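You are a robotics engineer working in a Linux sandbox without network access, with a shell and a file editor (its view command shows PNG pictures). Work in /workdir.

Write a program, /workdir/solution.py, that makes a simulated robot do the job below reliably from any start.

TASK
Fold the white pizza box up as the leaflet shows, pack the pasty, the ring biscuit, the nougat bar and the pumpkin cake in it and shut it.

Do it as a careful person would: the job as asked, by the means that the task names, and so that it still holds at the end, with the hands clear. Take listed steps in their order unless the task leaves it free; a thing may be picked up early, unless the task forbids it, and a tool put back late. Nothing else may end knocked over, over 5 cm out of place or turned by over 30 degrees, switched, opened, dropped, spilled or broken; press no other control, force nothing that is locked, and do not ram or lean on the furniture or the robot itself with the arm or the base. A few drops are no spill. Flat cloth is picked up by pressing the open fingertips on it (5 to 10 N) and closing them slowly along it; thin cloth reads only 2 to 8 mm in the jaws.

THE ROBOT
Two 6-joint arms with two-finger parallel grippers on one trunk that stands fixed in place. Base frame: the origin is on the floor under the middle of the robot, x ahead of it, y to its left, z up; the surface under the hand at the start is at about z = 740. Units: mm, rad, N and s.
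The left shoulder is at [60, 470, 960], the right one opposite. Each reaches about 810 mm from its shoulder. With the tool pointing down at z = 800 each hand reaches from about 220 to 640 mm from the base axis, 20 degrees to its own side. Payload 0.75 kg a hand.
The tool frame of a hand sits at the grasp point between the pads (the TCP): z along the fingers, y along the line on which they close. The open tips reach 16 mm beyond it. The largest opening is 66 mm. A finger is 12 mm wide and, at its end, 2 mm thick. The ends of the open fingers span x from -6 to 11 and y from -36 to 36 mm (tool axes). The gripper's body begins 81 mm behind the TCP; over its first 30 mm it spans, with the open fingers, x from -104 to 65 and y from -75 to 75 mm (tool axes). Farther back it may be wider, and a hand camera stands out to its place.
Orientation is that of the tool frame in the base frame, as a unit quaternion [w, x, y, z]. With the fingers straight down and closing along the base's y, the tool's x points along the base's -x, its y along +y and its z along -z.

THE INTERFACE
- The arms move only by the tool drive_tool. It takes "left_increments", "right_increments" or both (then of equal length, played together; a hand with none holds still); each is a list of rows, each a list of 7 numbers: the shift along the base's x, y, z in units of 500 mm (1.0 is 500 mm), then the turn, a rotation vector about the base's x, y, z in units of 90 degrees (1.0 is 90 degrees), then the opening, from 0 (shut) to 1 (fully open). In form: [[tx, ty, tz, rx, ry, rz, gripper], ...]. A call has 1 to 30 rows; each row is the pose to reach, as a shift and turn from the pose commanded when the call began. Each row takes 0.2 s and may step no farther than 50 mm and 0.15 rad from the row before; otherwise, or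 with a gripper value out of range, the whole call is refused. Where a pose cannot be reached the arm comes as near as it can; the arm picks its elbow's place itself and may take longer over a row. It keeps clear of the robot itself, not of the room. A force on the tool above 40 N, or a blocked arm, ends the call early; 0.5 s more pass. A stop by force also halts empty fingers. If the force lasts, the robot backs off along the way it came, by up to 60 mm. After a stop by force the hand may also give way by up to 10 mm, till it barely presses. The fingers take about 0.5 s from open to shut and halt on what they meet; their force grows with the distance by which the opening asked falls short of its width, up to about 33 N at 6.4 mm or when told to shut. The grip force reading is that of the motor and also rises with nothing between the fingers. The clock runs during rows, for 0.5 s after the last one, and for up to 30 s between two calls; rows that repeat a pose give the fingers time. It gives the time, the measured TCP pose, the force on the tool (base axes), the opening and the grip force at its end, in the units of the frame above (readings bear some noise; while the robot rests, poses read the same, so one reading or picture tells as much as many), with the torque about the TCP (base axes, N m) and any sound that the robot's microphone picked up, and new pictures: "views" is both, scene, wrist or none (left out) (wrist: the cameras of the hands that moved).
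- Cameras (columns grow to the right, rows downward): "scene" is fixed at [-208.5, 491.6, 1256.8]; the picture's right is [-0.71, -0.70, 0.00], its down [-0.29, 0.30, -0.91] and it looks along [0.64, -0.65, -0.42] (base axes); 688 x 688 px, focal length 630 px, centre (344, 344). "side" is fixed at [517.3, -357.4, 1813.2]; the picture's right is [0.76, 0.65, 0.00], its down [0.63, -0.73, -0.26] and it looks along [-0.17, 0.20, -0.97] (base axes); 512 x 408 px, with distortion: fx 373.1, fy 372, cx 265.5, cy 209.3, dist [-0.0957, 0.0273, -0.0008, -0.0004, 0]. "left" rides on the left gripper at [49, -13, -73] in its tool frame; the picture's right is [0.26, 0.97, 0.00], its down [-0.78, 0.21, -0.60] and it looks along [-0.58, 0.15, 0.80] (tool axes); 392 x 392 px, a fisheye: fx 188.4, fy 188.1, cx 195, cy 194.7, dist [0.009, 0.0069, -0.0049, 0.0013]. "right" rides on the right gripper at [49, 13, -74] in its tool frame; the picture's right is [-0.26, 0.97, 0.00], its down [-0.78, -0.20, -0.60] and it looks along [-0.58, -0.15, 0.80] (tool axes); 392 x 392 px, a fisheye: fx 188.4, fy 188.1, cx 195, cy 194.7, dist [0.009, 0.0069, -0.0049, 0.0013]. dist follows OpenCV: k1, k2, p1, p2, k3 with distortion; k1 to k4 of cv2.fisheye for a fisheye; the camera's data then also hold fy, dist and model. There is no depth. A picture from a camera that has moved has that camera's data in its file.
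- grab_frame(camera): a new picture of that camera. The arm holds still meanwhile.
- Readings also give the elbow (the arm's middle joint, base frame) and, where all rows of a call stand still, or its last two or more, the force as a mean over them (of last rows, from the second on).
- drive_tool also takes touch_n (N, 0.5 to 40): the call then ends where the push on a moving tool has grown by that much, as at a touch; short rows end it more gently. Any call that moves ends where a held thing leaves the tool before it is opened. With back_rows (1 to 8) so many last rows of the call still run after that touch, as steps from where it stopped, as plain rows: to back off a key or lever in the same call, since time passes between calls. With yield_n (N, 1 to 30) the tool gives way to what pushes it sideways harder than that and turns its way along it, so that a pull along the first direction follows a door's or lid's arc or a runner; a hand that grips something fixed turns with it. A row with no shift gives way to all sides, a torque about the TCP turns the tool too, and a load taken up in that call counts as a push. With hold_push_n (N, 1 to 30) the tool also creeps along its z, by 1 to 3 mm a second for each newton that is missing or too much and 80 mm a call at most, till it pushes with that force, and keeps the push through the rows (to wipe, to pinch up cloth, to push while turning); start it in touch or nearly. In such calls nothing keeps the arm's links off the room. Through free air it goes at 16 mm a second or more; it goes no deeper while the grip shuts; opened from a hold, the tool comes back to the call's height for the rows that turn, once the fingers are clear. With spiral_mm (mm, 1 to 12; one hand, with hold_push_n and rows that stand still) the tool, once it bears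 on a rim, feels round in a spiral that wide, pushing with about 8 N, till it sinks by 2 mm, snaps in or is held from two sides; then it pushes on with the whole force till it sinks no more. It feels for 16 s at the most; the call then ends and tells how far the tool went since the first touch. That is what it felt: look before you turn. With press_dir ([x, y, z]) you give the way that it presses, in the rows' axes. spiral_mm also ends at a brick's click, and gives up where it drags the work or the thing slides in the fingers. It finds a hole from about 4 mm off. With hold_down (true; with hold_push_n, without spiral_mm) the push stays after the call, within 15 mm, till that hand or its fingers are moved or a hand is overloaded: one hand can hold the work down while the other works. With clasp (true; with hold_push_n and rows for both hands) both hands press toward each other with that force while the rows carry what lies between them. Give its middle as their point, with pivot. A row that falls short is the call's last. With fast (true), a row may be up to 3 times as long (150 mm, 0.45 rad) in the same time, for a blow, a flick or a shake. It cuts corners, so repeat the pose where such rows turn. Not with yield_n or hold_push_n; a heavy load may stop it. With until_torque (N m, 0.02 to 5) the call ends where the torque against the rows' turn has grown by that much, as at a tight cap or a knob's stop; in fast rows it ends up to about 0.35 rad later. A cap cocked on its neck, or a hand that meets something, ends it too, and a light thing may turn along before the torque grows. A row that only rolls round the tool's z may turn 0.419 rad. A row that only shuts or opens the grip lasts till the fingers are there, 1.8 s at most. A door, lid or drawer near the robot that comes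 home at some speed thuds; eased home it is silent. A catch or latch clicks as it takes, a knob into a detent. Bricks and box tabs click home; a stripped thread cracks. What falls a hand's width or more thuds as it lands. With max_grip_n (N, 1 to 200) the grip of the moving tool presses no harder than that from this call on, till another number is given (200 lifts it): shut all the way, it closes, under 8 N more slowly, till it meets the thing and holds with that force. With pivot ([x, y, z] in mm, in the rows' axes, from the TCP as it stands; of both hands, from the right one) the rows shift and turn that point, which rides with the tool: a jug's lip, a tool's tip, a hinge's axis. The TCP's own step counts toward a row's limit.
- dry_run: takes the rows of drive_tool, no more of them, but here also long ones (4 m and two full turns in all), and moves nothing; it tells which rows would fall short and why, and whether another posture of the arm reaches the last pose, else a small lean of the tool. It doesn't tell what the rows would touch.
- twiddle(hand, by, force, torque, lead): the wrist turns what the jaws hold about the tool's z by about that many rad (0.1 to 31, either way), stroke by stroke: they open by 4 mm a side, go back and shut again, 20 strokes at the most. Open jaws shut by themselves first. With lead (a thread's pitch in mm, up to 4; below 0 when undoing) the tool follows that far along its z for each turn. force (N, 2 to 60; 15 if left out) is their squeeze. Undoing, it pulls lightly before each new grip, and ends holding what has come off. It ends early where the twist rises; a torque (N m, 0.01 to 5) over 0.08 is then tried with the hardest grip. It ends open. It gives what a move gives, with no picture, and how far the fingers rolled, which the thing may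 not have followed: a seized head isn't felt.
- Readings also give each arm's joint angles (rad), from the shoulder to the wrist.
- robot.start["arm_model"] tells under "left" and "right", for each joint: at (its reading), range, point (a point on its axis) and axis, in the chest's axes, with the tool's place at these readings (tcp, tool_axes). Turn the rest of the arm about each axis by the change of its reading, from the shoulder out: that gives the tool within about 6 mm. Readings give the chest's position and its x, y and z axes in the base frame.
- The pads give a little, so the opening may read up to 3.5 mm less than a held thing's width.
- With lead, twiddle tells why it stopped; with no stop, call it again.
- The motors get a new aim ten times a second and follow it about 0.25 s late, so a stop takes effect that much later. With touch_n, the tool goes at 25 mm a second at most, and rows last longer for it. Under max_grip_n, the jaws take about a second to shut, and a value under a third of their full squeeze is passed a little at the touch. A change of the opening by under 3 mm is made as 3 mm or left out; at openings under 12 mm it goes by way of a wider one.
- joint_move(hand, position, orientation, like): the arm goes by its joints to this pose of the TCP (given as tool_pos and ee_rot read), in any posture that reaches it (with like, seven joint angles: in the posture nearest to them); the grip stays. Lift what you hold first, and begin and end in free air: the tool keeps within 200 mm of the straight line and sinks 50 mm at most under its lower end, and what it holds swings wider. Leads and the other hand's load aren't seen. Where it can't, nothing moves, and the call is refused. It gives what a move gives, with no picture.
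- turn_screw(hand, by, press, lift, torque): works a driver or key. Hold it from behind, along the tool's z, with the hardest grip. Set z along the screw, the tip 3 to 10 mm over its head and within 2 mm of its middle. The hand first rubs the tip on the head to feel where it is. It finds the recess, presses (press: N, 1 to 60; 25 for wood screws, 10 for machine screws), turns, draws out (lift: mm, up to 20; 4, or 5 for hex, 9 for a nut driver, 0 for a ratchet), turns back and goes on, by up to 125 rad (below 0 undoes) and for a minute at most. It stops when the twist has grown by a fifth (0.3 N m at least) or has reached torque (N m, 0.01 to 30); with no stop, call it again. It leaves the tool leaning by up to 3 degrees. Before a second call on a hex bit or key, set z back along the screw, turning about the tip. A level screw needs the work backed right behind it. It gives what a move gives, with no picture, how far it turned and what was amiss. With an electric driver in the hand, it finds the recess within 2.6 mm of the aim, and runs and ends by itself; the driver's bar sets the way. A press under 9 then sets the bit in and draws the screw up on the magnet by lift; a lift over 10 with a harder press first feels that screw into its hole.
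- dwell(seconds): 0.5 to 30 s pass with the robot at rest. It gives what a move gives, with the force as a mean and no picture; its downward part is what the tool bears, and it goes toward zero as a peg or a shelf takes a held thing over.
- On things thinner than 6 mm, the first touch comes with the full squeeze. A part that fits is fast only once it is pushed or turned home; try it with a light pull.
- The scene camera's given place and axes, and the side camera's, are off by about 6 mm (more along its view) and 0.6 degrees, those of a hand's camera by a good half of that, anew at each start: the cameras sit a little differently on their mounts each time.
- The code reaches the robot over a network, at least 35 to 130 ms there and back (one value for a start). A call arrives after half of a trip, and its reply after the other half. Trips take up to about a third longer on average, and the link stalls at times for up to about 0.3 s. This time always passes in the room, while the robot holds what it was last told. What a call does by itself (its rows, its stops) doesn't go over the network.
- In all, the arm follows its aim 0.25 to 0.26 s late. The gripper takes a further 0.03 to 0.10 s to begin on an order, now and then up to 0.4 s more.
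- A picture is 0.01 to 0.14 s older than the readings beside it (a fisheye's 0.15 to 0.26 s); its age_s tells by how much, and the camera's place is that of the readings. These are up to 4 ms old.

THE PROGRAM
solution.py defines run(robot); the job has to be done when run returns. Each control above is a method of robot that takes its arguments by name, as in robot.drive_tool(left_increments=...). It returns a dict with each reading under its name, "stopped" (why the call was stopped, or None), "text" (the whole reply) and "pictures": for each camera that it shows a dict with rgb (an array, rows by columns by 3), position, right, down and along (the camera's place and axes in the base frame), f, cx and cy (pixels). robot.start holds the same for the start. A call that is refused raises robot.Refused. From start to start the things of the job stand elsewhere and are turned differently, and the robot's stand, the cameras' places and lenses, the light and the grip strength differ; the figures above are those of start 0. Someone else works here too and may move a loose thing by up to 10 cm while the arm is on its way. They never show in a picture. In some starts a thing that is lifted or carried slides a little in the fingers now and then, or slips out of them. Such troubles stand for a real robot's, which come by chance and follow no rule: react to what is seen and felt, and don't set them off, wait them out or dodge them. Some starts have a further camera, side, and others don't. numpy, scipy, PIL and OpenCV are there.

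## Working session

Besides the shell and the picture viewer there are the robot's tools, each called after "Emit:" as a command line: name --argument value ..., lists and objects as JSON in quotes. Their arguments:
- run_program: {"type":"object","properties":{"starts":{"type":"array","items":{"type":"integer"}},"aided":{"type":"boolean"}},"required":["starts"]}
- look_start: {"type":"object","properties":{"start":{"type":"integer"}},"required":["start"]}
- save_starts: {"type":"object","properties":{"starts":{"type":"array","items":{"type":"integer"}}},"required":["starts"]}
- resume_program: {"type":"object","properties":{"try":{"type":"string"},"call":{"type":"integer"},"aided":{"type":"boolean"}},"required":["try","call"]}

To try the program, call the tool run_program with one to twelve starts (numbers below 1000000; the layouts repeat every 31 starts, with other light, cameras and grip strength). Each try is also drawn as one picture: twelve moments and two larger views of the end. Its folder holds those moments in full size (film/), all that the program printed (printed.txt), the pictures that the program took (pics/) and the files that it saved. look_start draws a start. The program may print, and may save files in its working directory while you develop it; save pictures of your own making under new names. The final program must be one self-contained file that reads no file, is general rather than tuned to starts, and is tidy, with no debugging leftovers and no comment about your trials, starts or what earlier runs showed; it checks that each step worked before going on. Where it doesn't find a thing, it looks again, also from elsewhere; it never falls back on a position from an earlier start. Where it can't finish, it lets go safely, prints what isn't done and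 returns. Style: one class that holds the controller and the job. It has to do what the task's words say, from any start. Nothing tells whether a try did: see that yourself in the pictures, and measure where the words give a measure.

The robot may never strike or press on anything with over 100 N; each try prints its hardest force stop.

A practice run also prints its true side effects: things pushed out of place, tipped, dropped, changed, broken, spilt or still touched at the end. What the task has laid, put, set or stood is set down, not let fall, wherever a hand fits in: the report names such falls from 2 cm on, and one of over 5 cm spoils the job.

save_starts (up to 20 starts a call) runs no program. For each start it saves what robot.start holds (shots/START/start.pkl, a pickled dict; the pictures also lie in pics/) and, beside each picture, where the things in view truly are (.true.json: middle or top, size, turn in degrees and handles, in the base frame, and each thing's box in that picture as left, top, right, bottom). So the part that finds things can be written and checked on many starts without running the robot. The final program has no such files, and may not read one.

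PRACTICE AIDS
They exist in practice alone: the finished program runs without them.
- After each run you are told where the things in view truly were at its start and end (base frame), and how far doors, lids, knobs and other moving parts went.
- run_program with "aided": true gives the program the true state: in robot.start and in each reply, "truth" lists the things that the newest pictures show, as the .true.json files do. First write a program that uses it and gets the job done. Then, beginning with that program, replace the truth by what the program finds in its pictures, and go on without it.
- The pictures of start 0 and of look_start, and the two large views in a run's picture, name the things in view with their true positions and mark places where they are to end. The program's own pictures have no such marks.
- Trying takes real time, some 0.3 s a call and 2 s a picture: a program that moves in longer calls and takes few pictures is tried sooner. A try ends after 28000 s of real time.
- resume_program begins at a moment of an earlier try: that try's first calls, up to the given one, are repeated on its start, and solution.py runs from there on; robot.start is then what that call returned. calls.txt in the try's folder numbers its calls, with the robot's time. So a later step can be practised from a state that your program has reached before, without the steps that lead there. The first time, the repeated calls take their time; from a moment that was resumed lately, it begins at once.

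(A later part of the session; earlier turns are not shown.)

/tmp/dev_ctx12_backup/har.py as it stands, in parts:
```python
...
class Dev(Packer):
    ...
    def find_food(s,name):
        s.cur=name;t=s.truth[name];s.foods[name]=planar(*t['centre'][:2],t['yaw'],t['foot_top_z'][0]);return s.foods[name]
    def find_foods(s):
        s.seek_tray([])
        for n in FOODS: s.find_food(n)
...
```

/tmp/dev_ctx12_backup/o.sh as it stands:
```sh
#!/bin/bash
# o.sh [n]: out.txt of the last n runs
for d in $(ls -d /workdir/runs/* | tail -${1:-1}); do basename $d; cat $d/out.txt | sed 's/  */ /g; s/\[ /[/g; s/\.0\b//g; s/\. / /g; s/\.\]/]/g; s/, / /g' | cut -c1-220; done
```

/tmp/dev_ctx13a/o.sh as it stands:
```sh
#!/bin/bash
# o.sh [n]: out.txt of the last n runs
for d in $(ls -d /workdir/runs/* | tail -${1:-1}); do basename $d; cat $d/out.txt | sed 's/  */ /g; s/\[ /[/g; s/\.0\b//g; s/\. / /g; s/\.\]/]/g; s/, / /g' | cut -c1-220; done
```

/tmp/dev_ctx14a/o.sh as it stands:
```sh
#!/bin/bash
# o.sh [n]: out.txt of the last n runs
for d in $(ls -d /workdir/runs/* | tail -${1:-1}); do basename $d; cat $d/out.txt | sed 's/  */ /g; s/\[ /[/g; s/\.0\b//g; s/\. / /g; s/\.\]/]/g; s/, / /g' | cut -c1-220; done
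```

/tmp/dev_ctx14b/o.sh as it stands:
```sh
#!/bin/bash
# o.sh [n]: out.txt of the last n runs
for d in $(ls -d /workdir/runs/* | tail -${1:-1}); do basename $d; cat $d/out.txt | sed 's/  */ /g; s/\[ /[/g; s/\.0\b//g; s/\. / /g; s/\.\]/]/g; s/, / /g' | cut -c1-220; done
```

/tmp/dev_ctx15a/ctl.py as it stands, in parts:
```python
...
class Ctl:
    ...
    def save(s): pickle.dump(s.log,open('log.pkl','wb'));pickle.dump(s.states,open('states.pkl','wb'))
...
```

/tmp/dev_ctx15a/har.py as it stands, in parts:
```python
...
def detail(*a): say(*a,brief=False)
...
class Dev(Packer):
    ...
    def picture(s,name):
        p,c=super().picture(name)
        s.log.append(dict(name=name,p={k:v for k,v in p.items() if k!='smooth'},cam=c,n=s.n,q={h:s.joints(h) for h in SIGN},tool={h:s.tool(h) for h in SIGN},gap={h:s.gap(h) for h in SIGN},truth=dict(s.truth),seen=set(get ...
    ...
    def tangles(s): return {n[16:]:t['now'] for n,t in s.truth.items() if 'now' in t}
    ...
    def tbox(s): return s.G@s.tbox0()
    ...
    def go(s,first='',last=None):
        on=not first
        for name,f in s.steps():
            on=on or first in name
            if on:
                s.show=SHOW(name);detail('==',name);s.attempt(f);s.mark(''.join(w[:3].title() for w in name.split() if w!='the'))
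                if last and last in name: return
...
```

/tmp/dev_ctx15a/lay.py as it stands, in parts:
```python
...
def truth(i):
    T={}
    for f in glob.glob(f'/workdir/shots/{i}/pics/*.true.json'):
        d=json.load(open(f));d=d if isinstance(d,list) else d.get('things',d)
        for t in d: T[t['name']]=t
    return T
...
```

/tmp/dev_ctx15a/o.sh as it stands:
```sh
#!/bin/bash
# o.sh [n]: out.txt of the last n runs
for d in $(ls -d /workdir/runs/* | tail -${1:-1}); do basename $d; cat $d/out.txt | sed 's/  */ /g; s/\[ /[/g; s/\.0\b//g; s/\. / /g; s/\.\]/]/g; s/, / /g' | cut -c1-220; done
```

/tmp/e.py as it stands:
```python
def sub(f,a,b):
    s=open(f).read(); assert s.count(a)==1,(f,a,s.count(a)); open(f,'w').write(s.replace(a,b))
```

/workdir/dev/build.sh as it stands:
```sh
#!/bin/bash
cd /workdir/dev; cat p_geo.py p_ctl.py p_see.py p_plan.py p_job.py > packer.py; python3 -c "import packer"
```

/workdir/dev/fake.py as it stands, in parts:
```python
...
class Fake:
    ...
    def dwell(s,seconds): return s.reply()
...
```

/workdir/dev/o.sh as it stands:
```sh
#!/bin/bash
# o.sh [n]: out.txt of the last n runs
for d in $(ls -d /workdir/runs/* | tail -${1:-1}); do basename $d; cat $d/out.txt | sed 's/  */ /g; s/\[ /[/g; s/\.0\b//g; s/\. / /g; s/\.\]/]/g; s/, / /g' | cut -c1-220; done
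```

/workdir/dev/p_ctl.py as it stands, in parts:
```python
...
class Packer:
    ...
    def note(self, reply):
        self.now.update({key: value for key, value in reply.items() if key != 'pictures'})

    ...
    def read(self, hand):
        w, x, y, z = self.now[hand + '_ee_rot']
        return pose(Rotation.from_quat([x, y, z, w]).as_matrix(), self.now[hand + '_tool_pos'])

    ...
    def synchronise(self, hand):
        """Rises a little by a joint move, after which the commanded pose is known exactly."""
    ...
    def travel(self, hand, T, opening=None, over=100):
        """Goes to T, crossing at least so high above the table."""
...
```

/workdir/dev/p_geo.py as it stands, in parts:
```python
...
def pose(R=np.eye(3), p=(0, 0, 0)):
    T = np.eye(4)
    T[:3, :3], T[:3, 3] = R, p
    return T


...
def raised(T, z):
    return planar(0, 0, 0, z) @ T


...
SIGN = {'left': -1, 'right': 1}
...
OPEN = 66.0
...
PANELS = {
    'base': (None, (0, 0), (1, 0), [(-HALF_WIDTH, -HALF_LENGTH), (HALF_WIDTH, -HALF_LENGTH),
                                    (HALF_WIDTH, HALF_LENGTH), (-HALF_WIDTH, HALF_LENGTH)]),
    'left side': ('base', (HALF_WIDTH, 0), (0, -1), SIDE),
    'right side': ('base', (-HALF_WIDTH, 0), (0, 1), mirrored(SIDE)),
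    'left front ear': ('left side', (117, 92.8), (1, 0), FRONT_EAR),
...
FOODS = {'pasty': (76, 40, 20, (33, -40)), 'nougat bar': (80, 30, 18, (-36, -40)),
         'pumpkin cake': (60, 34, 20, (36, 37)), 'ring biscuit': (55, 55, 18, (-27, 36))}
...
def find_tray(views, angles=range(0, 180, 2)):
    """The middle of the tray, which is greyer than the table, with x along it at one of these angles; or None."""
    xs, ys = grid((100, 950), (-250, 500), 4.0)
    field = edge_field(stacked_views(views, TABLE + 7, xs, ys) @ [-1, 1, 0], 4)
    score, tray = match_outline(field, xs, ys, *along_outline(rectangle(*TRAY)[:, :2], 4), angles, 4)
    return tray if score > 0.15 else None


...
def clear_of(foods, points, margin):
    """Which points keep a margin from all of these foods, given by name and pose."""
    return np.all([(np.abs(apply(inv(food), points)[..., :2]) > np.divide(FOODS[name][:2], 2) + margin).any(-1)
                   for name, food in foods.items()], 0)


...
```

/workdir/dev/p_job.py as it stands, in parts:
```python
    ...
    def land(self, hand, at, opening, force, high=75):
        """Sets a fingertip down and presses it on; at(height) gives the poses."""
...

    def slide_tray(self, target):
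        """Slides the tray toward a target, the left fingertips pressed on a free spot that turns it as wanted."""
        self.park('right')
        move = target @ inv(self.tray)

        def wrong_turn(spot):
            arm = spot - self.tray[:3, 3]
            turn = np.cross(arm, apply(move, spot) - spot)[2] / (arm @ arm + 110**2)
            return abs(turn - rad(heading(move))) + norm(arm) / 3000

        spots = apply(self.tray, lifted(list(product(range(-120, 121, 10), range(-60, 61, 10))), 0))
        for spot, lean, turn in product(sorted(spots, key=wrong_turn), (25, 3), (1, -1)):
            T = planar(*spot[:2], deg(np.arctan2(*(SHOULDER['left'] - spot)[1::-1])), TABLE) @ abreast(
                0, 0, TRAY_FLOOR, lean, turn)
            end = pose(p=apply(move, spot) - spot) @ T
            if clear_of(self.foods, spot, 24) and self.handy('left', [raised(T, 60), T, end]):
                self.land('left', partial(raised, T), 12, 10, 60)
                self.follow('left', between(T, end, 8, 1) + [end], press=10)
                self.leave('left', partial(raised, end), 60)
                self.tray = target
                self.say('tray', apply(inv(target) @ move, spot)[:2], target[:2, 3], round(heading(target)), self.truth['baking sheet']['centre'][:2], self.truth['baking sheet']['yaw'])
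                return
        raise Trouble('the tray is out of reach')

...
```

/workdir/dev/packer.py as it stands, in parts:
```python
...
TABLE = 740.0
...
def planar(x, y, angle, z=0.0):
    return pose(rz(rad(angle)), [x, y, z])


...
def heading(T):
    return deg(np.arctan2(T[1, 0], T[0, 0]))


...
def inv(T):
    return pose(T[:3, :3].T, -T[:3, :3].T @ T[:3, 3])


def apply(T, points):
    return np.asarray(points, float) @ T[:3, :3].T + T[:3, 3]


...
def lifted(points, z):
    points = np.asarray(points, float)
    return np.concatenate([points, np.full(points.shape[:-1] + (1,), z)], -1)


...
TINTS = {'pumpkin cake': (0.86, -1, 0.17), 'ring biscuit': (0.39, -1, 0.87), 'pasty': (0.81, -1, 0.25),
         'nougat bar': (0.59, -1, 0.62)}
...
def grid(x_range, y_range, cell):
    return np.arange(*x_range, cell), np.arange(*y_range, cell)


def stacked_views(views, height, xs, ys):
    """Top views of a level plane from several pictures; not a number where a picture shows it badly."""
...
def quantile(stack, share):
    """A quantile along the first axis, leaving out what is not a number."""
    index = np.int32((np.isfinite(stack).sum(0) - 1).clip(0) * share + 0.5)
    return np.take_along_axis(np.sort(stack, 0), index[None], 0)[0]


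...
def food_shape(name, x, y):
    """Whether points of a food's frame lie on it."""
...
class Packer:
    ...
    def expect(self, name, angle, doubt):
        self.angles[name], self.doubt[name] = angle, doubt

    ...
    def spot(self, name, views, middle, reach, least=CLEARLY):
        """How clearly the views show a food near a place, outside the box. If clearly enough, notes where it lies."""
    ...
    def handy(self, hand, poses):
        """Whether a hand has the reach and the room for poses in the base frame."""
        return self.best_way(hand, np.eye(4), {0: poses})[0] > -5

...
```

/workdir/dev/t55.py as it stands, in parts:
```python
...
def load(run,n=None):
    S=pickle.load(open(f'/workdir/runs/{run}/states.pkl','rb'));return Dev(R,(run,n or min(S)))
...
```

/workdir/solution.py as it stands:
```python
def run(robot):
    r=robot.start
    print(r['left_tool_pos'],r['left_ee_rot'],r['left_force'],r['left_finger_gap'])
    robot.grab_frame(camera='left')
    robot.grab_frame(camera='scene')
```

View /workdir/runs/110_start1028/film.png

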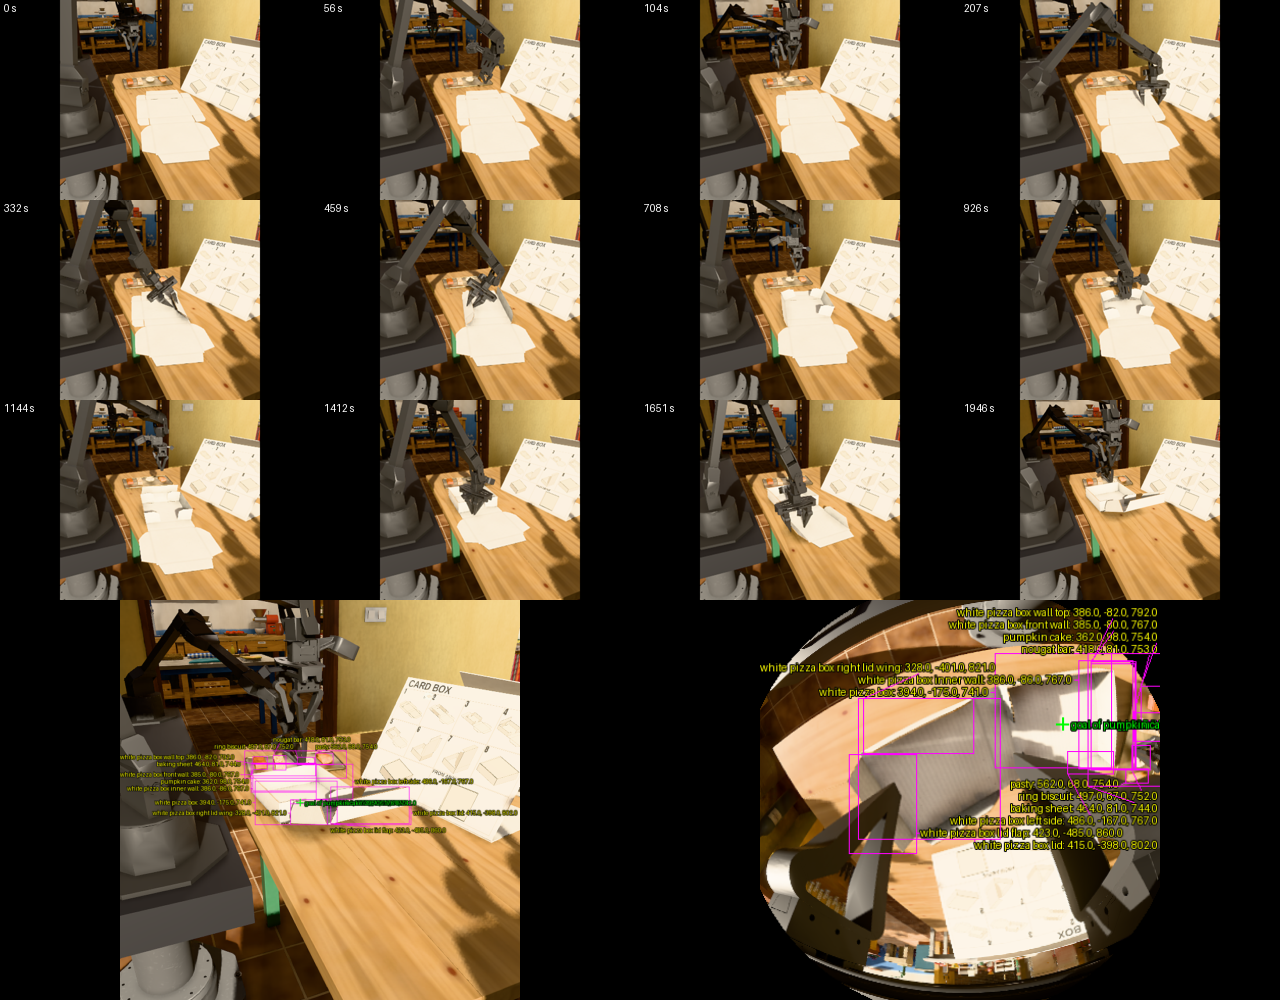

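Emit:
resume_program --try "107_start1028" --call 805

```text
start 1028: the program ran to its end; ended at 1946 s after 2 calls; force stops 0; side effects: bake ring broken; bake sheet is still touched; picture: runs/111_start1028/film.png
truly, at the start (base frame, mm): white pizza box middle [442.0, -278.0, 741.0], turned 165.0 degrees; pasty middle [562.0, 67.0, 754.0], turned -94.0 degrees; white pizza box inside top [442.0, -279.0, 742.0], turned 165.0 degrees; ring biscuit middle [488.0, 89.0, 753.0], turned -98.0 degrees; nougat bar middle [418.0, 81.0, 753.0], turned -101.0 degrees; pumpkin cake middle [362.0, 98.0, 754.0], turned -96.0 degrees; white pizza box right front ear middle [361.0, -130.0, 741.0], turned to -0.0 degrees (shut 90.0, open 0.0); white pizza box right side middle [329.0, -248.0, 741.0], turned to 0.0 degrees (shut 90.0, open 0.0); baking sheet middle [464.0, 80.0, 744.0], turned -98.0 degrees; white pizza box front wall middle [473.0, -161.0, 741.0], turned to -0.0 degrees (shut 90.0, open 0.0); white pizza box wall top middle [480.0, -134.0, 741.0], turned to -0.0 degrees (shut 90.0, open 0.0); white pizza box inner wall middle [487.0, -107.0, 741.0], turned to 0.0 degrees (shut 90.0, open 0.0); white pizza box right back ear middle [299.0, -365.0, 741.0], turned to 0.0 degrees (shut 90.0, open 0.0); white pizza box left front ear middle [586.0, -190.0, 741.0], turned to -0.0 degrees (shut 90.0, open 0.0); white pizza box back wall middle [411.0, -395.0, 741.0], turned to -0.0 degrees (shut 90.0, open 0.0); white pizza box left side middle [555.0, -308.0, 741.0], turned to 0.0 degrees (shut 90.0, open 0.0)
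truly, at the end (base frame, mm): white pizza box middle [394.0, -175.0, 741.0], turned -175.0 degrees; pasty middle [562.0, 68.0, 754.0], turned -94.0 degrees; white pizza box inside top [395.0, -176.0, 742.0], turned -175.0 degrees; ring biscuit middle [497.0, 67.0, 752.0], turned -88.0 degrees; nougat bar middle [418.0, 81.0, 753.0], turned -101.0 degrees; pumpkin cake middle [362.0, 98.0, 754.0], turned -96.0 degrees; baking sheet middle [464.0, 81.0, 744.0], turned -98.0 degrees; white pizza box front wall middle [385.0, -80.0, 767.0], turned to 89.5 degrees (shut 90.0, open 0.0); white pizza box inner wall middle [386.0, -86.0, 767.0], turned to 93.2 degrees (shut 90.0, open 0.0); white pizza box wall top middle [386.0, -82.0, 792.0], turned to 86.0 degrees (shut 90.0, open 0.0); white pizza box right lid wing middle [328.0, -401.0, 821.0], turned to 89.8 degrees (shut 90.0, open 0.0); white pizza box left side middle [486.0, -167.0, 767.0], turned to 89.0 degrees (shut 90.0, open 0.0); white pizza box lid flap middle [423.0, -485.0, 860.0], turned to 51.8 degrees (shut 90.0, open 0.0); white pizza box lid middle [415.0, -398.0, 802.0], turned to -2.1 degrees (shut 90.0, open 0.0); white pizza box right back ear middle [339.0, -274.0, 767.0], turned to 89.3 degrees (shut 90.0, open 0.0); white pizza box left lid wing middle [500.0, -385.0, 821.0], turned to 95.8 degrees (shut 90.0, open 0.0)
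truly, parts that move: white pizza box right front ear turns from 90 (shut) to 0 (open) degrees: -0 at the start, -0 to -0 on the way, -0 at the end; white pizza box right side turns from 90 (shut) to 0 (open) degrees: 0 at the start, 0 to 0 on the way, 0 at the end; white pizza box front wall turns from 90 (shut) to 0 (open) degrees: -0 at the start, -0 to 89.5 on the way, 89.5 at the end; white pizza box wall top turns from 90 (shut) to 0 (open) degrees: -0 at the start, -0 to 86 on the way, 86 at the end; white pizza box inner wall turns from 90 (shut) to 0 (open) degrees: 0 at the start, 0 to 93.2 on the way, 93.2 at the end; white pizza box right back ear turns from 90 (shut) to 0 (open) degrees: 0 at the start, 0 to 89.3 on the way, 89.3 at the end; white pizza box left front ear turns from 90 (shut) to 0 (open) degrees: -0 at the start, -0 to -0 on the way, -0 at the end; white pizza box back wall turns from 90 (shut) to 0 (open) degrees: -0 at the start, -0 to -0 on the way, -0 at the end
[473.9, 32.8, 762.7] [0.203, 0.423, 0.88, -0.079] [7.0, -10.1, 12.5] 11.5
```

```bash
cd /workdir; d=$(ls -d runs/* | tail -1); cat $d/printed.txt; ls $d/pics; python - <<E
from PIL import Image
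import glob
fs=sorted(glob.glob('$d/pics/*_left.png'))[-1:]+sorted(glob.glob('$d/pics/*_scene.png'))[-1:]
W=Image.new('RGB',(1400,700))
for i,f in enumerate(fs): W.paste(Image.open(f).convert('RGB').resize((700,700)),(700*i,0))
W.save('/tmp/m.png')
E
cp dev/solution_v3.txt solution.py
```

```text
[473.9, 32.8, 762.7] [0.203, 0.423, 0.88, -0.079] [7.0, -10.1, 12.5] 11.5
871_left.json
871_left.png
872_scene.json
872_scene.png
```

View /tmp/m.png

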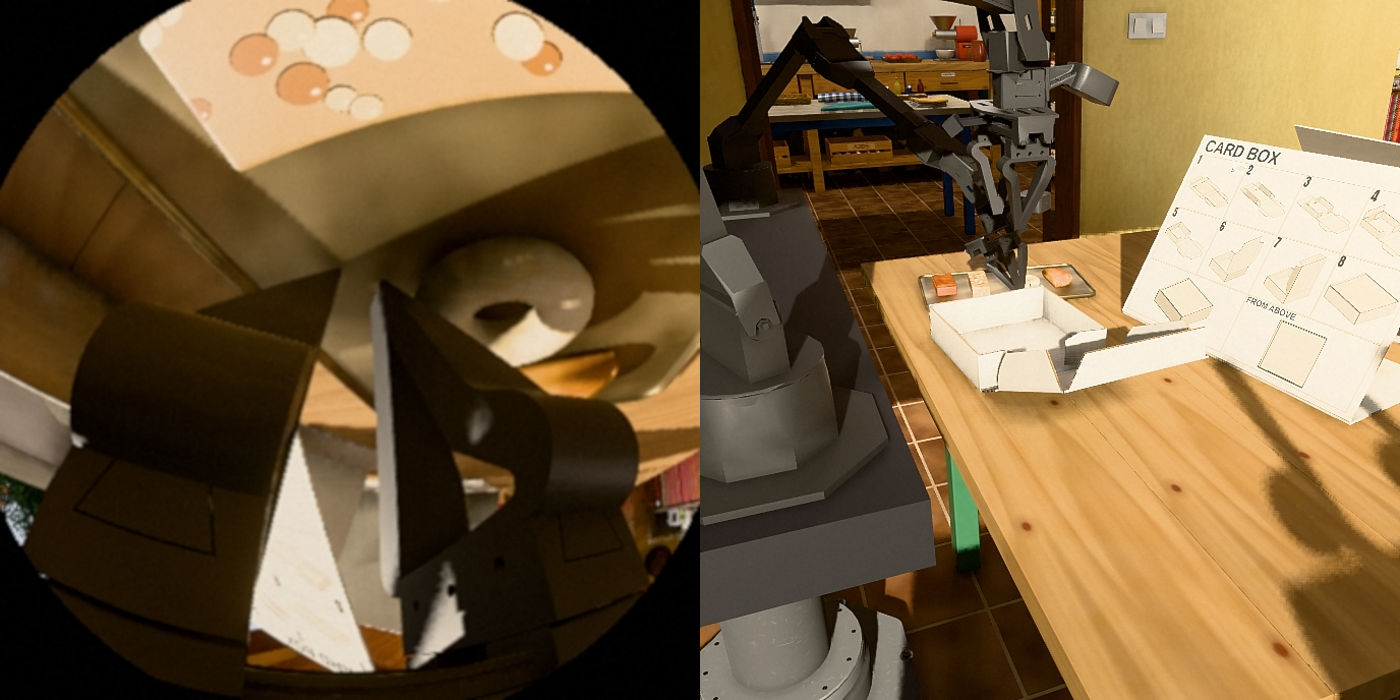

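```bash
cd /workdir/dev; cat > /tmp/ed.py <<'E'
exec(open('/tmp/e.py').read())
sub('p_geo.py','''    """The middle of the tray, which is greyer than the table, with x along it at one of these angles; or None."""''','''    """The middle of the tray, which is duller than the table, with x along it at one of these angles; or None."""''')
sub('p_geo.py','''@ [-1, 1, 0], 4)
    score, tray''','''@ [-1.15, 0.7, 0.3], 4.5)
    score, tray''')
sub('p_job.py','''            if clear_of(self.foods, spot, 24) and self.handy('left', [raised(T, 60), T, end]):
                self.land(''','''            if (clear_of(self.foods, spot, 24) and self.handy('left', [raised(T, 60), T, end])
                    and self.still_free(spot, raised(T, 60))):
                self.land(''')
sub('p_job.py','''    def slide_tray(self, target):''','''    def still_free(self, spot, above):
        """Whether a close look from a pose above shows a spot of the tray free; if not, finds the foods anew."""
        self.travel('left', above, OPEN)
        views = [self.picture('left')]
        for name in self.foods:
            self.spot(name, views, pose(p=spot), 65)
        if clear_of(self.foods, spot, 18):
            return True
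        self.find_foods(FOODS.keys() - self.packed)
        return False

    def slide_tray(self, target):''')
E
python /tmp/ed.py; sh build.sh; sed -n '/    def synchronise/,/    def follow/p' p_ctl.py | head -40; sed -n '/^def find_food(/,/^def /p' p_geo.py
cat > /workdir/solution.py <<'E'
import sys; sys.path.insert(0,'/workdir/dev')
from har import *
@main
def run(robot):
    c=Dev(robot,('108_start1028',447)); c.n=792
    c.note(robot.dwell(seconds=0.5))
    for h in SIGN: c.opening[h]=OPEN; c.synchronise(h)
    c.picture('right'); c.picture('scene')
    c.box=c.tbox(); A=c.tangles()
    for k in PANELS:
        if k!='base': c.expect(k,A.get(k,90),0.5)
    for k,v in (('back wall',26.6),('lid',-2),('lid flap',52),('left lid wing',96),('right lid wing',90)): c.expect(k,v,8)
    old=c.call
    def call(control,**k):
        r=old(control,**k)
        if c.n<830: detail(c.n,control,r.get('left_tool_pos'),c.truth['ring biscuit']['centre'],'ring biscuit' in c.fresh)
        return r
    import types; Dev.call0=Dev.call
    def call2(s,control,**k):
        r=Dev.call0(s,control,**k)
        if s.n<830: detail(s.n,control,r.get('left_tool_pos'),s.truth['ring biscuit']['centre'],'ring biscuit' in s.fresh)
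        return r
    Dev.call=call2
    c.go('bringing','putting the tray')
E
```

```text
    def synchronise(self, hand):
        """Rises a little by a joint move, after which the commanded pose is known exactly."""
        T = planar(0, 0, 0, 10) @ self.read(hand)
        x, y, z, w = Rotation.from_matrix(T[:3, :3]).as_quat()
        with suppress(Trouble):
            self.call('joint_move', hand=hand, position=T[:3, 3].tolist(), orientation=[w, x, y, z],
                      like=list(self.now[hand + '_joint angles']))
            self.command[hand], self.aim[hand] = T, self.tool(hand)
            self.unsure.discard(hand)

    def drive(self, hand, commands, openings, **options):
        """Sends commanded poses as rows.

        Card sliding out of the fingers stops a call too, but is no reason to give up the move.
        """
        rows, last = [], self.command[hand]
        for T, opening in zip(commands, openings):
            rows += [(step, opening) for step in between(last, T, 45, 0.14)]
            last = T
        while rows:
            start, part = self.command[hand], rows[:30]
            increments = [[*((T[:3, 3] - start[:3, 3]) / 500), *(rlog(T[:3, :3] @ start[:3, :3].T) / (np.pi / 2)),
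                           float(np.clip(opening / OPEN, 0, 1))] for T, opening in part]
            reply = self.call('drive_tool', **{hand + '_increments': increments}, **options)
            stopped = reply['stopped'] or ('out of reach' if 'out of reach' in reply['text'] else None)
            if not stopped:
                (self.command[hand], self.opening[hand]), rows = part[-1], rows[30:]
                continue
            row = re.search(r'row (\d+)', stopped)
            done = min(int(row[1]), len(part)) if row else len(part)
            self.opening[hand], kept = part[done - 1][1], self.command[OTHER[hand]]
            for each in SIGN if 'left the tool' in stopped else [hand]:
                self.command[each] = forward(each, self.joints(each) - SAG * levers(each, self.joints(each)))
                self.unsure.add(each)
            if 'left the tool' not in stopped:
                raise Trouble(f'the {hand} hand was held up')
            if apart(kept, self.command[OTHER[hand]])[0] > 8:
                self.drive(OTHER[hand], [kept], [self.opening[OTHER[hand]]])
            last = rows[min(done, len(rows) - 1)]
            rows = [(T, last[1]) for T in between(self.command[hand], last[0], 45, 0.14)] + rows[done + 1:]
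def find_food(name, views, middle, reach, taken, edge, boxed=False):
    """How clearly a food shows within reach of a place, behind the table's edge and off the taken ones, and its pose.

    Its own tint picks it out. In glare only a part of it keeps that tint, so its outline may go by brightness instead.
    """
    length, width, height, _ = FOODS[name]
    turns, marks = np.arange(0, {'ring biscuit': 1, 'pasty': 360}.get(name, 180), 10), []
    tints = [TINTS[name], (0.6, 0, 0)] if not boxed else [(0.5, 0.4, -0.7) if length > width else (0.1, 0.1, 0.1)]
    for cell, reach, count in ((3.0, reach, 1), (2.0, 16, 2), (1.0, 4, 2)):
        xs, ys = grid(*(middle[:2, None] + np.array([-1, 1]) * (reach + 56)), cell)
        stack = stacked_views(views, TABLE + TRAY_FLOOR + height / 2, xs, ys)
        images = [quantile(stack @ weights, 0.5) for weights in tints[:count]]
        points = np.dstack(np.meshgrid(xs, ys))
        allowed = (norm(points - middle[:2], axis=2) <= reach) & (xs > edge) & clear_of(taken, lifted(points, 0), 10)
        scores = np.array([[standing_out(image, food_masks(name, turn, cell, boxed)) for turn in turns]
                           for image in images]).max(0) * allowed
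        best = np.unravel_index(np.argmax(scores), scores.shape)
        middle, turn = points[best[1:]], turns[best[0]]
        marks.append(scores[best])
        if count > 1:
            turns = turn + np.arange(-8, 9, 2) * (length > width)
    return (marks[0] + marks[-1]) / 2, planar(*middle, turn, TABLE)
```

Emit:
resume_program --try "107_start1028" --call 792 --aided true

```text
start 1028: the program ran to its end; ended at 2241 s after 149 calls; force stops 0; side effects: none; picture: runs/112_start1028/film.png
truly, at the start (base frame, mm): white pizza box middle [442.0, -278.0, 741.0], turned 165.0 degrees; pasty middle [562.0, 67.0, 754.0], turned -94.0 degrees; white pizza box inside top [442.0, -279.0, 742.0], turned 165.0 degrees; ring biscuit middle [488.0, 89.0, 753.0], turned -98.0 degrees; nougat bar middle [418.0, 81.0, 753.0], turned -101.0 degrees; pumpkin cake middle [362.0, 98.0, 754.0], turned -96.0 degrees; white pizza box right front ear middle [361.0, -130.0, 741.0], turned to -0.0 degrees (shut 90.0, open 0.0); white pizza box right side middle [329.0, -248.0, 741.0], turned to 0.0 degrees (shut 90.0, open 0.0); baking sheet middle [464.0, 80.0, 744.0], turned -98.0 degrees; white pizza box front wall middle [473.0, -161.0, 741.0], turned to -0.0 degrees (shut 90.0, open 0.0); white pizza box wall top middle [480.0, -134.0, 741.0], turned to -0.0 degrees (shut 90.0, open 0.0); white pizza box inner wall middle [487.0, -107.0, 741.0], turned to 0.0 degrees (shut 90.0, open 0.0); white pizza box right back ear middle [299.0, -365.0, 741.0], turned to 0.0 degrees (shut 90.0, open 0.0); white pizza box left front ear middle [586.0, -190.0, 741.0], turned to -0.0 degrees (shut 90.0, open 0.0); white pizza box back wall middle [411.0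, -395.0, 741.0], turned to -0.0 degrees (shut 90.0, open 0.0); white pizza box left side middle [555.0, -308.0, 741.0], turned to 0.0 degrees (shut 90.0, open 0.0)
truly, at the end (base frame, mm): white pizza box middle [399.0, -168.0, 741.0], turned -175.0 degrees; pasty middle [441.0, -216.0, 753.0], turned -71.0 degrees; white pizza box inside top [399.0, -169.0, 742.0], turned -175.0 degrees; ring biscuit middle [374.0, -156.0, 751.0], turned -145.0 degrees; nougat bar middle [386.0, -235.0, 754.0], turned -74.0 degrees; pumpkin cake middle [434.0, -152.0, 752.0], turned -87.0 degrees; white pizza box right lid wing middle [333.0, -400.0, 810.0], turned to 89.8 degrees (shut 90.0, open 0.0); baking sheet middle [466.0, 91.0, 744.0], turned -98.0 degrees; white pizza box wall top middle [390.0, -75.0, 792.0], turned to 86.0 degrees (shut 90.0, open 0.0); white pizza box lid middle [420.0, -395.0, 790.0], turned to -2.0 degrees (shut 90.0, open 0.0); white pizza box lid flap middle [428.0, -488.0, 841.0], turned to 51.8 degrees (shut 90.0, open 0.0); white pizza box front wall middle [390.0, -72.0, 767.0], turned to 89.5 degrees (shut 90.0, open 0.0); white pizza box inner wall middle [390.0, -78.0, 767.0], turned to 93.1 degrees (shut 90.0, open 0.0); white pizza box right back ear middle [344.0, -270.0, 767.0], turned to 81.8 degrees (shut 90.0, open 0.0); white pizza box left front ear middle [452.0, -69.0, 767.0], turned to 89.6 degrees (shut 90.0, open 0.0); white pizza box right front ear middle [328.0, -81.0, 767.0], turned to 89.6 degrees (shut 90.0, open 0.0)
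truly, parts that move: white pizza box right front ear turns from 90 (shut) to 0 (open) degrees: -0 at the start, -3.9 to 150.8 on the way, 89.6 at the end; white pizza box right side turns from 90 (shut) to 0 (open) degrees: 0 at the start, 0 to 138 on the way, 89 at the end; white pizza box front wall turns from 90 (shut) to 0 (open) degrees: -0 at the start, -0.1 to 90.8 on the way, 89.5 at the end; white pizza box wall top turns from 90 (shut) to 0 (open) degrees: -0 at the start, -0 to 147.1 on the way, 86 at the end; white pizza box inner wall turns from 90 (shut) to 0 (open) degrees: 0 at the start, 0 to 107.1 on the way, 93.1 at the end; white pizza box right back ear turns from 90 (shut) to 0 (open) degrees: 0 at the start, -3.8 to 151.3 on the way, 81.8 at the end; white pizza box left front ear turns from 90 (shut) to 0 (open) degrees: -0 at the start, -13.2 to 148.7 on the way, 89.6 at the end; white pizza box back wall turns from 90 (shut) to 0 (open) degrees: -0 at the start, -2.8 to 85.1 on the way, 21.5 at the end
```

```bash
cd /workdir; cp solution.py dev/probe_ring.txt; cp dev/solution_v3.txt solution.py; sh dev/o.sh 1; head -70 $(ls -d runs/* | tail -1)/full.txt | cut -c1-130
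```

```text
112_start1028
spot 805 pump 65 0.6 [-108.3 69.8] 86
spot 805 ring 65 0.3 [-106 -62.6] -81
spot 805 past 65 0.6 [-126.3 -135.4] 86
spot 805 noug 65 0.7 [-118.1 -7.9] -87
tray [20 -50] [428.2 215 ] 172 [430 198] -97
spot 817 past 150 1.5 [11.7 2.3] -31
loc 823 [0.9 -29.9 0.5] 0.67 K27>32 L-2>-3 Lw96>93 Rw90>85 P52>52
move [398 -204] 6 [340 -76] 10 left side
poor 0.57
loc 841 [0.1 -31 0 ] 0.56 K26>32 L-3>-15 Lw96>89 Rw90>84 P52>80
# BriBoxWitRea 841 t2029 K26 L-3 Lw96 Rw90 P52
# PacPumCak 858 t2070 K26 L-3 Lw96 Rw90 P52
check 867 left 73 0.41
# PacNouBar 873 t2098 K22 L-3 Lw96 Rw90 P52
# PacRinBis 890 t2130 K22 L-2 Lw96 Rw90 P52
spot 893 past 28 1.6 [10.7 2.2] -25
check 900 left 65 0.52
# PacPas 906 t2163 K22 L-2 Lw96 Rw90 P52
loc 911 [0.7 -31.2 0 ] 0.64
move [340 -88] 11 [400 -196] 5 left side
loc 923 [0.6 -29.5 -0 ] 0.64
tray [0 0] [464 90] 172 [466 91] -98
# PutTraBac 940 t2241 K22 L-2 Lw96 Rw90 P52
== bringing the box within reach
797 drive_tool [327.2, 354.2, 998.9] [488.0, 89.0, 753.0] True
798 drive_tool [484.9, 114.0, 931.5] [488.0, 89.0, 753.0] True
799 grab_frame None [488.0, 89.0, 753.0] True
800 drive_tool [463.0, 84.6, 930.4] [488.0, 89.0, 753.0] True
801 grab_frame None [488.0, 89.0, 753.0] True
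802 drive_tool [392.4, 91.7, 929.0] [488.0, 89.0, 753.0] True
803 grab_frame None [488.0, 89.0, 753.0] True
spot 803 pump 150 2.5 [ 0.1 -2.3] 0
spot 803 ring 150 2.3 [-0.3  0.7] -82
spot 803 past 150 1.6 [4.8 0. ] -6
spot 803 noug 150 2.1 [ 2.1 -0.9] 1
804 drive_tool [450.0, 142.1, 819.8] [493.0, 60.0, 753.0] True
805 grab_frame None [493.0, 60.0, 753.0] True
spot 805 pump 65 0.6 [-108.3   69.8] 86
spot 805 ring 65 0.3 [-106.   -62.6] -81
spot 805 past 65 0.6 [-126.3 -135.4] 86
spot 805 noug 65 0.7 [-118.1   -7.9] -87
806 drive_tool [450.9, 141.4, 820.2] [493.0, 60.0, 753.0] True
807 drive_tool [450.8, 141.0, 768.2] [493.0, 60.0, 753.0] True
808 drive_tool [451.3, 140.1, 767.5] [493.0, 60.0, 753.0] True
809 drive_tool [451.2, 141.1, 760.9] [493.0, 60.0, 753.0] True
810 drive_tool [414.4, 261.7, 760.5] [459.0, 177.0, 753.0] True
811 drive_tool [416.5, 266.0, 818.8] [459.0, 177.0, 753.0] True
tray [ 20. -50.] [428.2 215. ] 172 [430.0, 198.0] -97.0
812 drive_tool [496.0, 203.1, 929.0] [459.0, 177.0, 753.0] True
813 grab_frame None [459.0, 177.0, 753.0] True
814 drive_tool [427.7, 214.0, 929.4] [459.0, 177.0, 753.0] True
815 grab_frame None [459.0, 177.0, 753.0] True
816 drive_tool [357.3, 223.5, 929.3] [459.0, 177.0, 753.0] True
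817 grab_frame None [459.0, 177.0, 753.0] True
spot 817 pump 150 2.4 [ 0.1 -2.4] -1
spot 817 ring 150 2.1 [-0.3  0.6] -81
spot 817 past 150 1.5 [11.7  2.3] -31
spot 817 noug 150 1.9 [ 0.9 -0.2] 0
818 drive_tool [327.7, 349.2, 989.5] [459.0, 177.0, 753.0] True
819 drive_tool [327.6, 348.9, 989.5] [459.0, 177.0, 753.0] True
820 drive_tool [327.6, 348.7, 989.5] [459.0, 177.0, 753.0] True
821 grab_frame None [459.0, 177.0, 753.0] True
822 drive_tool [327.7, 348.7, 989.7] [459.0, 177.0, 753.0] True
823 grab_frame None [459.0, 177.0, 753.0] True
loc 823 [  0.9 -29.9   0.5] 0.67 K27>32 L-2>-3 Lw96>93 Rw90>85 P52>52
move [ 398. -204.] 6 [340. -76.] 10 left side
824 drive_tool [327.8, 348.5, 990.0] [459.0, 177.0, 753.0] True
825 grab_frame None [459.0, 177.0, 753.0] True
check 825 right 137 0.89
826 drive_tool [327.8, 348.4, 990.1] [459.0, 177.0, 753.0] True
827 drive_tool [328.0, 348.4, 990.5] [459.0, 177.0, 753.0] True
828 drive_tool [328.5, 348.4, 990.9] [459.0, 177.0, 753.0] True
829 drive_tool [328.6, 348.4, 991.0] [459.0, 177.0, 753.0] True
poor 0.57
loc 841 [  0.1 -31.    0. ] 0.56 K26>32 L-3>-15 Lw96>89 Rw90>84 P52>80
# BriBoxWitRea 841 t2029 K26 L-3 Lw96 Rw90 P52
== packing the pumpkin cake
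spot 844 pump 28 2.3 [-1.  -0.5] -1
pumpkin cake gripped tip [329.4 214.6 748. ] lean 10 g 29.1 2.7 [329.0, 215.0, 754.0] -96.0 0  inbox [ 41.7 291.8  14. ]
check 852 left 51 1.00
kept True tip [372.9 -37.3 819.6] lean 10 g 65.9 0.1 [369.0, -35.0, 752.0] -79.0 0  inbox [34.4 38.7 12. ]
spot 858 pump 0 3.0 [-1.7 -0.3] -1
# PacPumCak 858 t2070 K26 L-3 Lw96 Rw90 P52
== packing the nougat bar
spot 860 noug 28 2.0 [-0.  -0.4] 0
nougat bar gripped tip [383.3 196.8 747.2] lean 21 g 25.8 8.5 [383.0, 197.0, 753.0] -100.0 0  inbox [ 91.4 264.   13. ]
check 867 left 73 0.41
kept True tip [ 314.9 -129.9  818.3] lean 21 g 65.9 0.1 [316.0, -126.0, 772.0] -78.0 34  inbox [-34.6 -40.8  32. ]
spot 873 noug 0 1.4 [1.5 0.1] 0
# PacNouBar 873 t2098 K22 L-3 Lw96 Rw90 P52
== packing the ring biscuit
spot 876 ring 28 2.0 [ 0.9 -0.2] -81
ring biscuit gripped tip [459.4 177.  747.5] lean 0 g 45.4 8.5 [459.0, 176.0, 753.0] -99.0 0  inbox [162.2 229.2  13. ]
```

```bash
cd /workdir/dev; cmp ../solution.py solution_v3.txt; python - <<'E'
import pickle
S=pickle.load(open('/workdir/runs/112_start1028/states.pkl','rb'))
print({k:round(v) for k,v in S[841]['angles'].items()})
E
for f in t53.py t54.py t55.py; do echo "--- $f"; cat $f | cut -c1-220 | head -40; done; ls -la /tmp/*.pkl; sed -n '/^def food_masks/,/^def find_food(/p' p_geo.py
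```

```text
{'left side': 89, 'right side': 89, 'left front ear': 87, 'left back ear': 100, 'right front ear': 91, 'right back ear': 89, 'wall top': 86, 'front wall': 42, 'inner wall': -1, 'back wall': 32, 'lid': -15, 'left lid wing': 89, 'right lid wing': 84, 'lid flap': 80}
--- t53.py
import os
os.environ['OMP_NUM_THREADS']=os.environ['OPENBLAS_NUM_THREADS']='1'
from har import *
import sys
cv2.setNumThreads(1)
D=pickle.load(open('/tmp/foodset.pkl','rb'))
def new(name,views,middle,reach,taken,boxed=False):
    length,width,height,_=FOODS[name]
    turns=np.arange(0,{'ring biscuit':1,'pasty':360}.get(name,180),10)
    tints=[TINTS[name],(.6,0,0)] if not boxed else [(0.4,0,-0.4),(0,0,-.4)] if length>width else [(0.1,0.1,0.1)]
    sc=[]
    for cell,nxt in ((3.,16),(2.,4),(1.,0)):
        xs,ys=grid(*(middle[:2,None]+np.array([-1,1])*(reach+56)),cell)
        stack=stacked_views(views,TABLE+TRAY_FLOOR+height/2,xs,ys)
        images=[quantile(stack@w,.5) for w in (tints if sc else tints[:1])]
        points=np.dstack(np.meshgrid(xs,ys))
        allowed=(norm(points-middle[:2],axis=2)<=reach)&clear_of(taken,lifted(points,0),10)&(points[...,0]>250)
        scores=np.array([np.max([standing_out(im,food_masks(name,turn,cell,boxed)) for im in images],0)*allowed for turn in turns])
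        best=np.unravel_index(np.argmax(scores),scores.shape)
        middle,reach,turn=points[best[1:]],nxt,turns[best[0]]
        food=planar(*middle,turn,TABLE);sc.append(scores[best])
        if nxt==4: turns=turn+np.arange(-8,9,2)*(length>width)
    return sc,food
OLD=pickle.load(open('/tmp/R0.pkl','rb'))
def err(name,food,t):
    d=inv(t)@food
    return [d[0,3],d[1,3],((heading(d)+90)%180-90)*(name!='ring biscuit')]
def one(i):
    o=D[i];name,tr,V=o['name'],o['truth'],o['views'];names=list(TINTS)
    boxed=o['reach']==0
    inb={k:norm(tr[k][:2,3]-o['box'][:2,3])<100 for k in FOODS}
    if o['reach']==150: mid,reach,tk=tr['baking sheet'][:3,3],150,{k:tr[k] for k in names[:names.index(name)] if not inb[k]}
    elif o['reach']==28: mid,reach,tk=tr[name][:3,3]+[4,-3,0],28,{k:tr[k] for k in names if k!=name and not inb[k]}
    elif o['reach']==350: mid,reach,tk=(tr['baking sheet']+o['box'])[:3,3]/2,350,{k:tr[k] for k in names if k!=name and not inb[k]}
    else: mid,reach,tk=o['box'][:3,3],85,{k:tr[k] for k in names if k!=name and inb[k]}
    r=dict(run=o['run'],n=o['n'],name=name,reach=o['reach'],there=inb[name]==boxed)
    r['old']=OLD[i]['old']
    s,f=new(name,V,mid,reach,tk,boxed);r['new']=(s,err(name,f,tr[name]))
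    if o['reach']!=28:
        tk={k:tr[k] for k in names if inb[k]==boxed}
--- t54.py
from t50 import *
W=[(.4,0,-.4),(.5,.4,-.7),(.4,.5,-.7),(.7,.2,-.7),(.4,.4,-.7)]
def one(i):
    o=D[i];name,tr,V=o['name'],o['truth'],o['views']
    length,width,height,_=FOODS[name];every=np.arange(0,{'ring biscuit':1,'pasty':360}.get(name,180),10)
    middle=o['box'][:3,3];reach=85;cell=3.
    tk={k:tr[k] for k in FOODS if k!=name and norm(tr[k][:2,3]-middle[:2])<100}
    xs,ys=grid(*(middle[:2,None]+np.array([-1,1])*(reach+56)),cell)
    stack=stacked_views(V,TABLE+TRAY_FLOOR+height/2,xs,ys);points=np.dstack(np.meshgrid(xs,ys));allowed=(norm(points-middle[:2],axis=2)<=reach)&clear_of(tk,lifted(points,0),10)
    M=[food_masks(name,turn,cell,True) for turn in every];out=[]
    for w in W:
        tint=quantile(stack@w,.5);scores=np.array([standing_out(tint,m)*allowed for m in M])
        best=np.unravel_index(np.argmax(scores),scores.shape)
        out.append([scores[best],*err(name,planar(*points[best[1:]],every[best[0]],TABLE),tr[name]),(scores*clear_of({name:tr[name]},lifted(points,0),10)).max()])
    return out,telling(quantile(stack,.5),xs,ys,name,tr[name])
if __name__=='__main__':
    from multiprocessing import Pool
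    name='pumpkin cake'
    I=[i for i,o in enumerate(D) if o['name']==name and o['reach']==0 and norm(o['truth'][name][:2,3]-o['box'][:2,3])<100]
    R=Pool(2).map(one,I);print(np.array([r[1] for r in R]).T)
    for j,k in enumerate(W):
        A=np.array([r[0][j] for r in R]);d=np.hypot(A[:,1],A[:,2])
        print(k,len(A),'score',np.percentile(A[:,0],[0,10,50]),'d',np.percentile(d,[50,90,100]),'a',np.percentile(abs(A[:,3]),[50,90,100]),'neg',np.percentile(A[:,4],[50,90,100]),A[-2:,0])
--- t55.py
from har import *
class R: start={}
def load(run,n=None):
    S=pickle.load(open(f'/workdir/runs/{run}/states.pkl','rb'));return Dev(R,(run,n or min(S)))
if __name__=='__main__':
    c=load('104_start1016');print(c.edge,c.leaflet[:2,3],heading(c.leaflet),c.box[:2,3],heading(c.box),c.tray[:2,3],heading(c.tray))
    M=pickle.load(open('maps.pkl','rb'))[24];print([m if np.isscalar(m) else (m[:2,3],round(heading(m))) for m in M])
    for side in('left side','right side'):
        w={'right':folding(side,WALL)};b=c.better_place(w)
        print(side,c.room_here(w),b and (b[0],b[1][-1][:2,3]),c.prospect(w))
        ys=range(-200,-40,12);print('  ',list(ys))
        for x in range(370,480,10):
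            B=np.array([planar(x,y,heading(c.box),TABLE) for y in ys])
            print(x,c.room_for_box(B,0).round(),np.max([c.room_for_hand('right',B,p) for p in w['right'].values()],0).round())
-rw-r--r-- 1 agent agent    130615 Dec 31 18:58 /tmp/R.pkl
-rw-r--r-- 1 agent agent    141979 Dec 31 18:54 /tmp/R0.pkl
-rw-r--r-- 1 agent agent  29615766 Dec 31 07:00 /tmp/S.pkl
-rw-r--r-- 1 agent agent  17600548 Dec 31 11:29 /tmp/cal345.pkl
-rw-r--r-- 1 agent agent  17601435 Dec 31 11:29 /tmp/cal347.pkl
-rw-r--r-- 1 agent agent  17602080 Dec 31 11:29 /tmp/cal366.pkl
-rw-r--r-- 1 agent agent 689883703 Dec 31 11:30 /tmp/cals.pkl
-rw-r--r-- 1 agent agent  61596338 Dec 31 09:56 /tmp/cases_093_start1.pkl
-rw-r--r-- 1 agent agent  65292284 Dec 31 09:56 /tmp/cases_093_start11.pkl
-rw-r--r-- 1 agent agent  67756004 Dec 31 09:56 /tmp/cases_093_start17.pkl
-rw-r--r-- 1 agent agent  43115515 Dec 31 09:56 /tmp/cases_093_start30.pkl
-rw-r--r-- 1 agent agent  38188620 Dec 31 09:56 /tmp/cases_093_start5.pkl
-rw-r--r-- 1 agent agent  62828401 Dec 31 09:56 /tmp/cases_094_start1.pkl
-rw-r--r-- 1 agent agent  70220050 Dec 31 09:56 /tmp/cases_094_start30.pkl
-rw-r--r-- 1 agent agent  65293139 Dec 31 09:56 /tmp/cases_094_start5.pkl
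-rw-r--r-- 1 agent agent  65292392 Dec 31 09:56 /tmp/cases_094_start7.pkl
-rw-r--r-- 1 agent agent  76378920 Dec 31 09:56 /tmp/cases_094_start8.pkl
-rw-r--r-- 1 agent agent  85004121 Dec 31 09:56 /tmp/cases_097_start310.pkl
-rw-r--r-- 1 agent agent  72683988 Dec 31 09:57 /tmp/cases_097_start312.pkl
-rw-r--r-- 1 agent agent  86237377 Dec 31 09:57 /tmp/cases_097_start313.pkl
-rw-r--r-- 1 agent agent  76379317 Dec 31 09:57 /tmp/cases_097_start319.pkl
-rw-r--r-- 1 agent agent  82540073 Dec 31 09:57 /tmp/cases_097_start320.pkl
-rw-r--r-- 1 agent agent  44347171 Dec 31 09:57 /tmp/cases_097_start323.pkl
-rw-r--r-- 1 agent agent  80076698 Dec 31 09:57 /tmp/cases_097_start334.pkl
-rw-r--r-- 1 agent agent  73298196 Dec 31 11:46 /tmp/cases_098_start353.pkl
-rw-r--r-- 1 agent agent  80689532 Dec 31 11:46 /tmp/cases_098_start355.pkl
-rw-r--r-- 1 agent agent  81305360 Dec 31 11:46 /tmp/cases_098_start356.pkl
-rw-r--r-- 1 agent agent  85617994 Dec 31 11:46 /tmp/cases_098_start357.pkl
-rw-r--r-- 1 agent agent  74530319 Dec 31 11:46 /tmp/cases_098_start359.pkl
-rw-r--r-- 1 agent agent  76994278 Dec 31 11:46 /tmp/cases_098_start360.pkl
-rw-r--r-- 1 agent agent 101622089 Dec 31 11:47 /tmp/cases_098_start361.pkl
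-rw-r--r-- 1 agent agent 105329555 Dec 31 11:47 /tmp/cases_098_start362.pkl
-rw-r--r-- 1 agent agent  83152428 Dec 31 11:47 /tmp/cases_098_start364.pkl
-rw-r--r-- 1 agent agent    103913 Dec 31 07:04 /tmp/foods.pkl
-rw-r--r-- 1 agent agent 326553438 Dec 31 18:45 /tmp/foodset.pkl
-rw-r--r-- 1 agent agent 105273270 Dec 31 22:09 /tmp/tray2.pkl
-rw-r--r-- 1 agent agent  93732259 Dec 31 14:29 /tmp/trayS.pkl
-rw-r--r-- 1 agent agent 240048793 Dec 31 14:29 /tmp/trays.pkl
def food_masks(name, angle, cell, boxed):
    """A food's shape on a small grid, then the parts of its surroundings from which it has to stand out."""
    span = np.arange(-int(54 / cell), int(54 / cell) + 1) * cell
    at = (span + 1j * span[:, None]) * np.exp(-1j * rad(angle))
    inside = np.uint8(food_shape(name, at.real, at.imag))
    around = cv2.dilate(inside, cv2.getStructuringElement(cv2.MORPH_ELLIPSE, (2 * int(8 / cell) + 1,) * 2)) - inside
    if name == 'ring biscuit':
        return [inside, np.abs(at) < 8] + [around * (np.abs(at) > 20)] * (not boxed)
    return [inside, around * (at.imag + at.real / 3 > 0), around * (at.imag + at.real / 3 < 0)]


def standing_out(image, masks):
    """At each place, how far an image is higher under the first mask than under all others, against its grain."""
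    seen, value, parts = np.float32(np.isfinite(image)), np.float32(np.nan_to_num(image)), []
    for mask in masks:
        share, total, squares = (cv2.filter2D(layer, -1, np.float32(mask / mask.sum()), borderType=cv2.BORDER_CONSTANT)
                                 for layer in (seen, value, value**2))
        mean = total / (share + 1e-3)
        parts.append((share, mean, np.abs(squares / (share + 1e-3) - mean**2)))
    share, mean, variance = np.moveaxis(parts, 1, 0)
    contrast = mean[0] - (mean[1:].max(0) + mean[1:].mean(0)) / 2
    return contrast / np.sqrt(variance[0] + variance[1:].mean(0) + 100) * np.clip(share.min(0) / 0.5, 0, 1)


def find_food(name, views, middle, reach, taken, edge, boxed=False):
```

```bash
cd /workdir/dev; rm -f /tmp/cases_09*.pkl /tmp/cals.pkl; cat > t59.py <<'E'
from har import *
from PIL import Image
L=pickle.load(open('/workdir/runs/112_start1028/log.pkl','rb'))
rows=[]
for ns in ((893,),(813,815,817),(799,801,803)):
    g=[e for e in L if e['n'] in ns];V=[(e['p'],e['cam']) for e in g];t=g[-1]['truth']['pasty'];T=planar(*t['centre'][:2],t['yaw'],TABLE)
    s,F=find_food('pasty',V,T[:3,3],28,{},0);d=inv(T)@F;print(s,d[:2,3],heading(d))
    xs,ys=grid(*(T[:2,3,None]+np.array([-1,1])*60),0.5)
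    st=stacked_views(V,TABLE+14,xs,ys);ims=[np.nan_to_num(quantile(st,.5))]
    for w,k,o in ((TINTS['pasty'],2.5,0),((.6,0,0),1.6,0),((1,-1,0),2,0),((1,0,-1),1.5,0)):
        ims.append(np.repeat(np.clip(np.nan_to_num(quantile(st@w,.5))*k+o,0,255)[...,None],3,2))
    P=lifted(np.dstack(np.meshgrid(xs,ys)),0);out=[]
    for im in ims:
        im=np.uint8(im).copy()
        for X,c in((T,(0,255,0)),(F,(255,0,255))):
            q=apply(inv(X),P);m=np.uint8(food_shape('pasty',q[...,0],q[...,1]));im[(m-cv2.erode(m,np.ones((3,3))))>0]=c
        out.append(im)
    rows.append(np.hstack(out))
Image.fromarray(np.vstack(rows)).save('/tmp/m.png')
E
python t59.py
```

```text
1.672786 [9.9 2.5] -25.0
1.4643431 [10.9  2.6] -30.99999999999998
1.5584667 [4.  0.3] -5.9999999999999964
```

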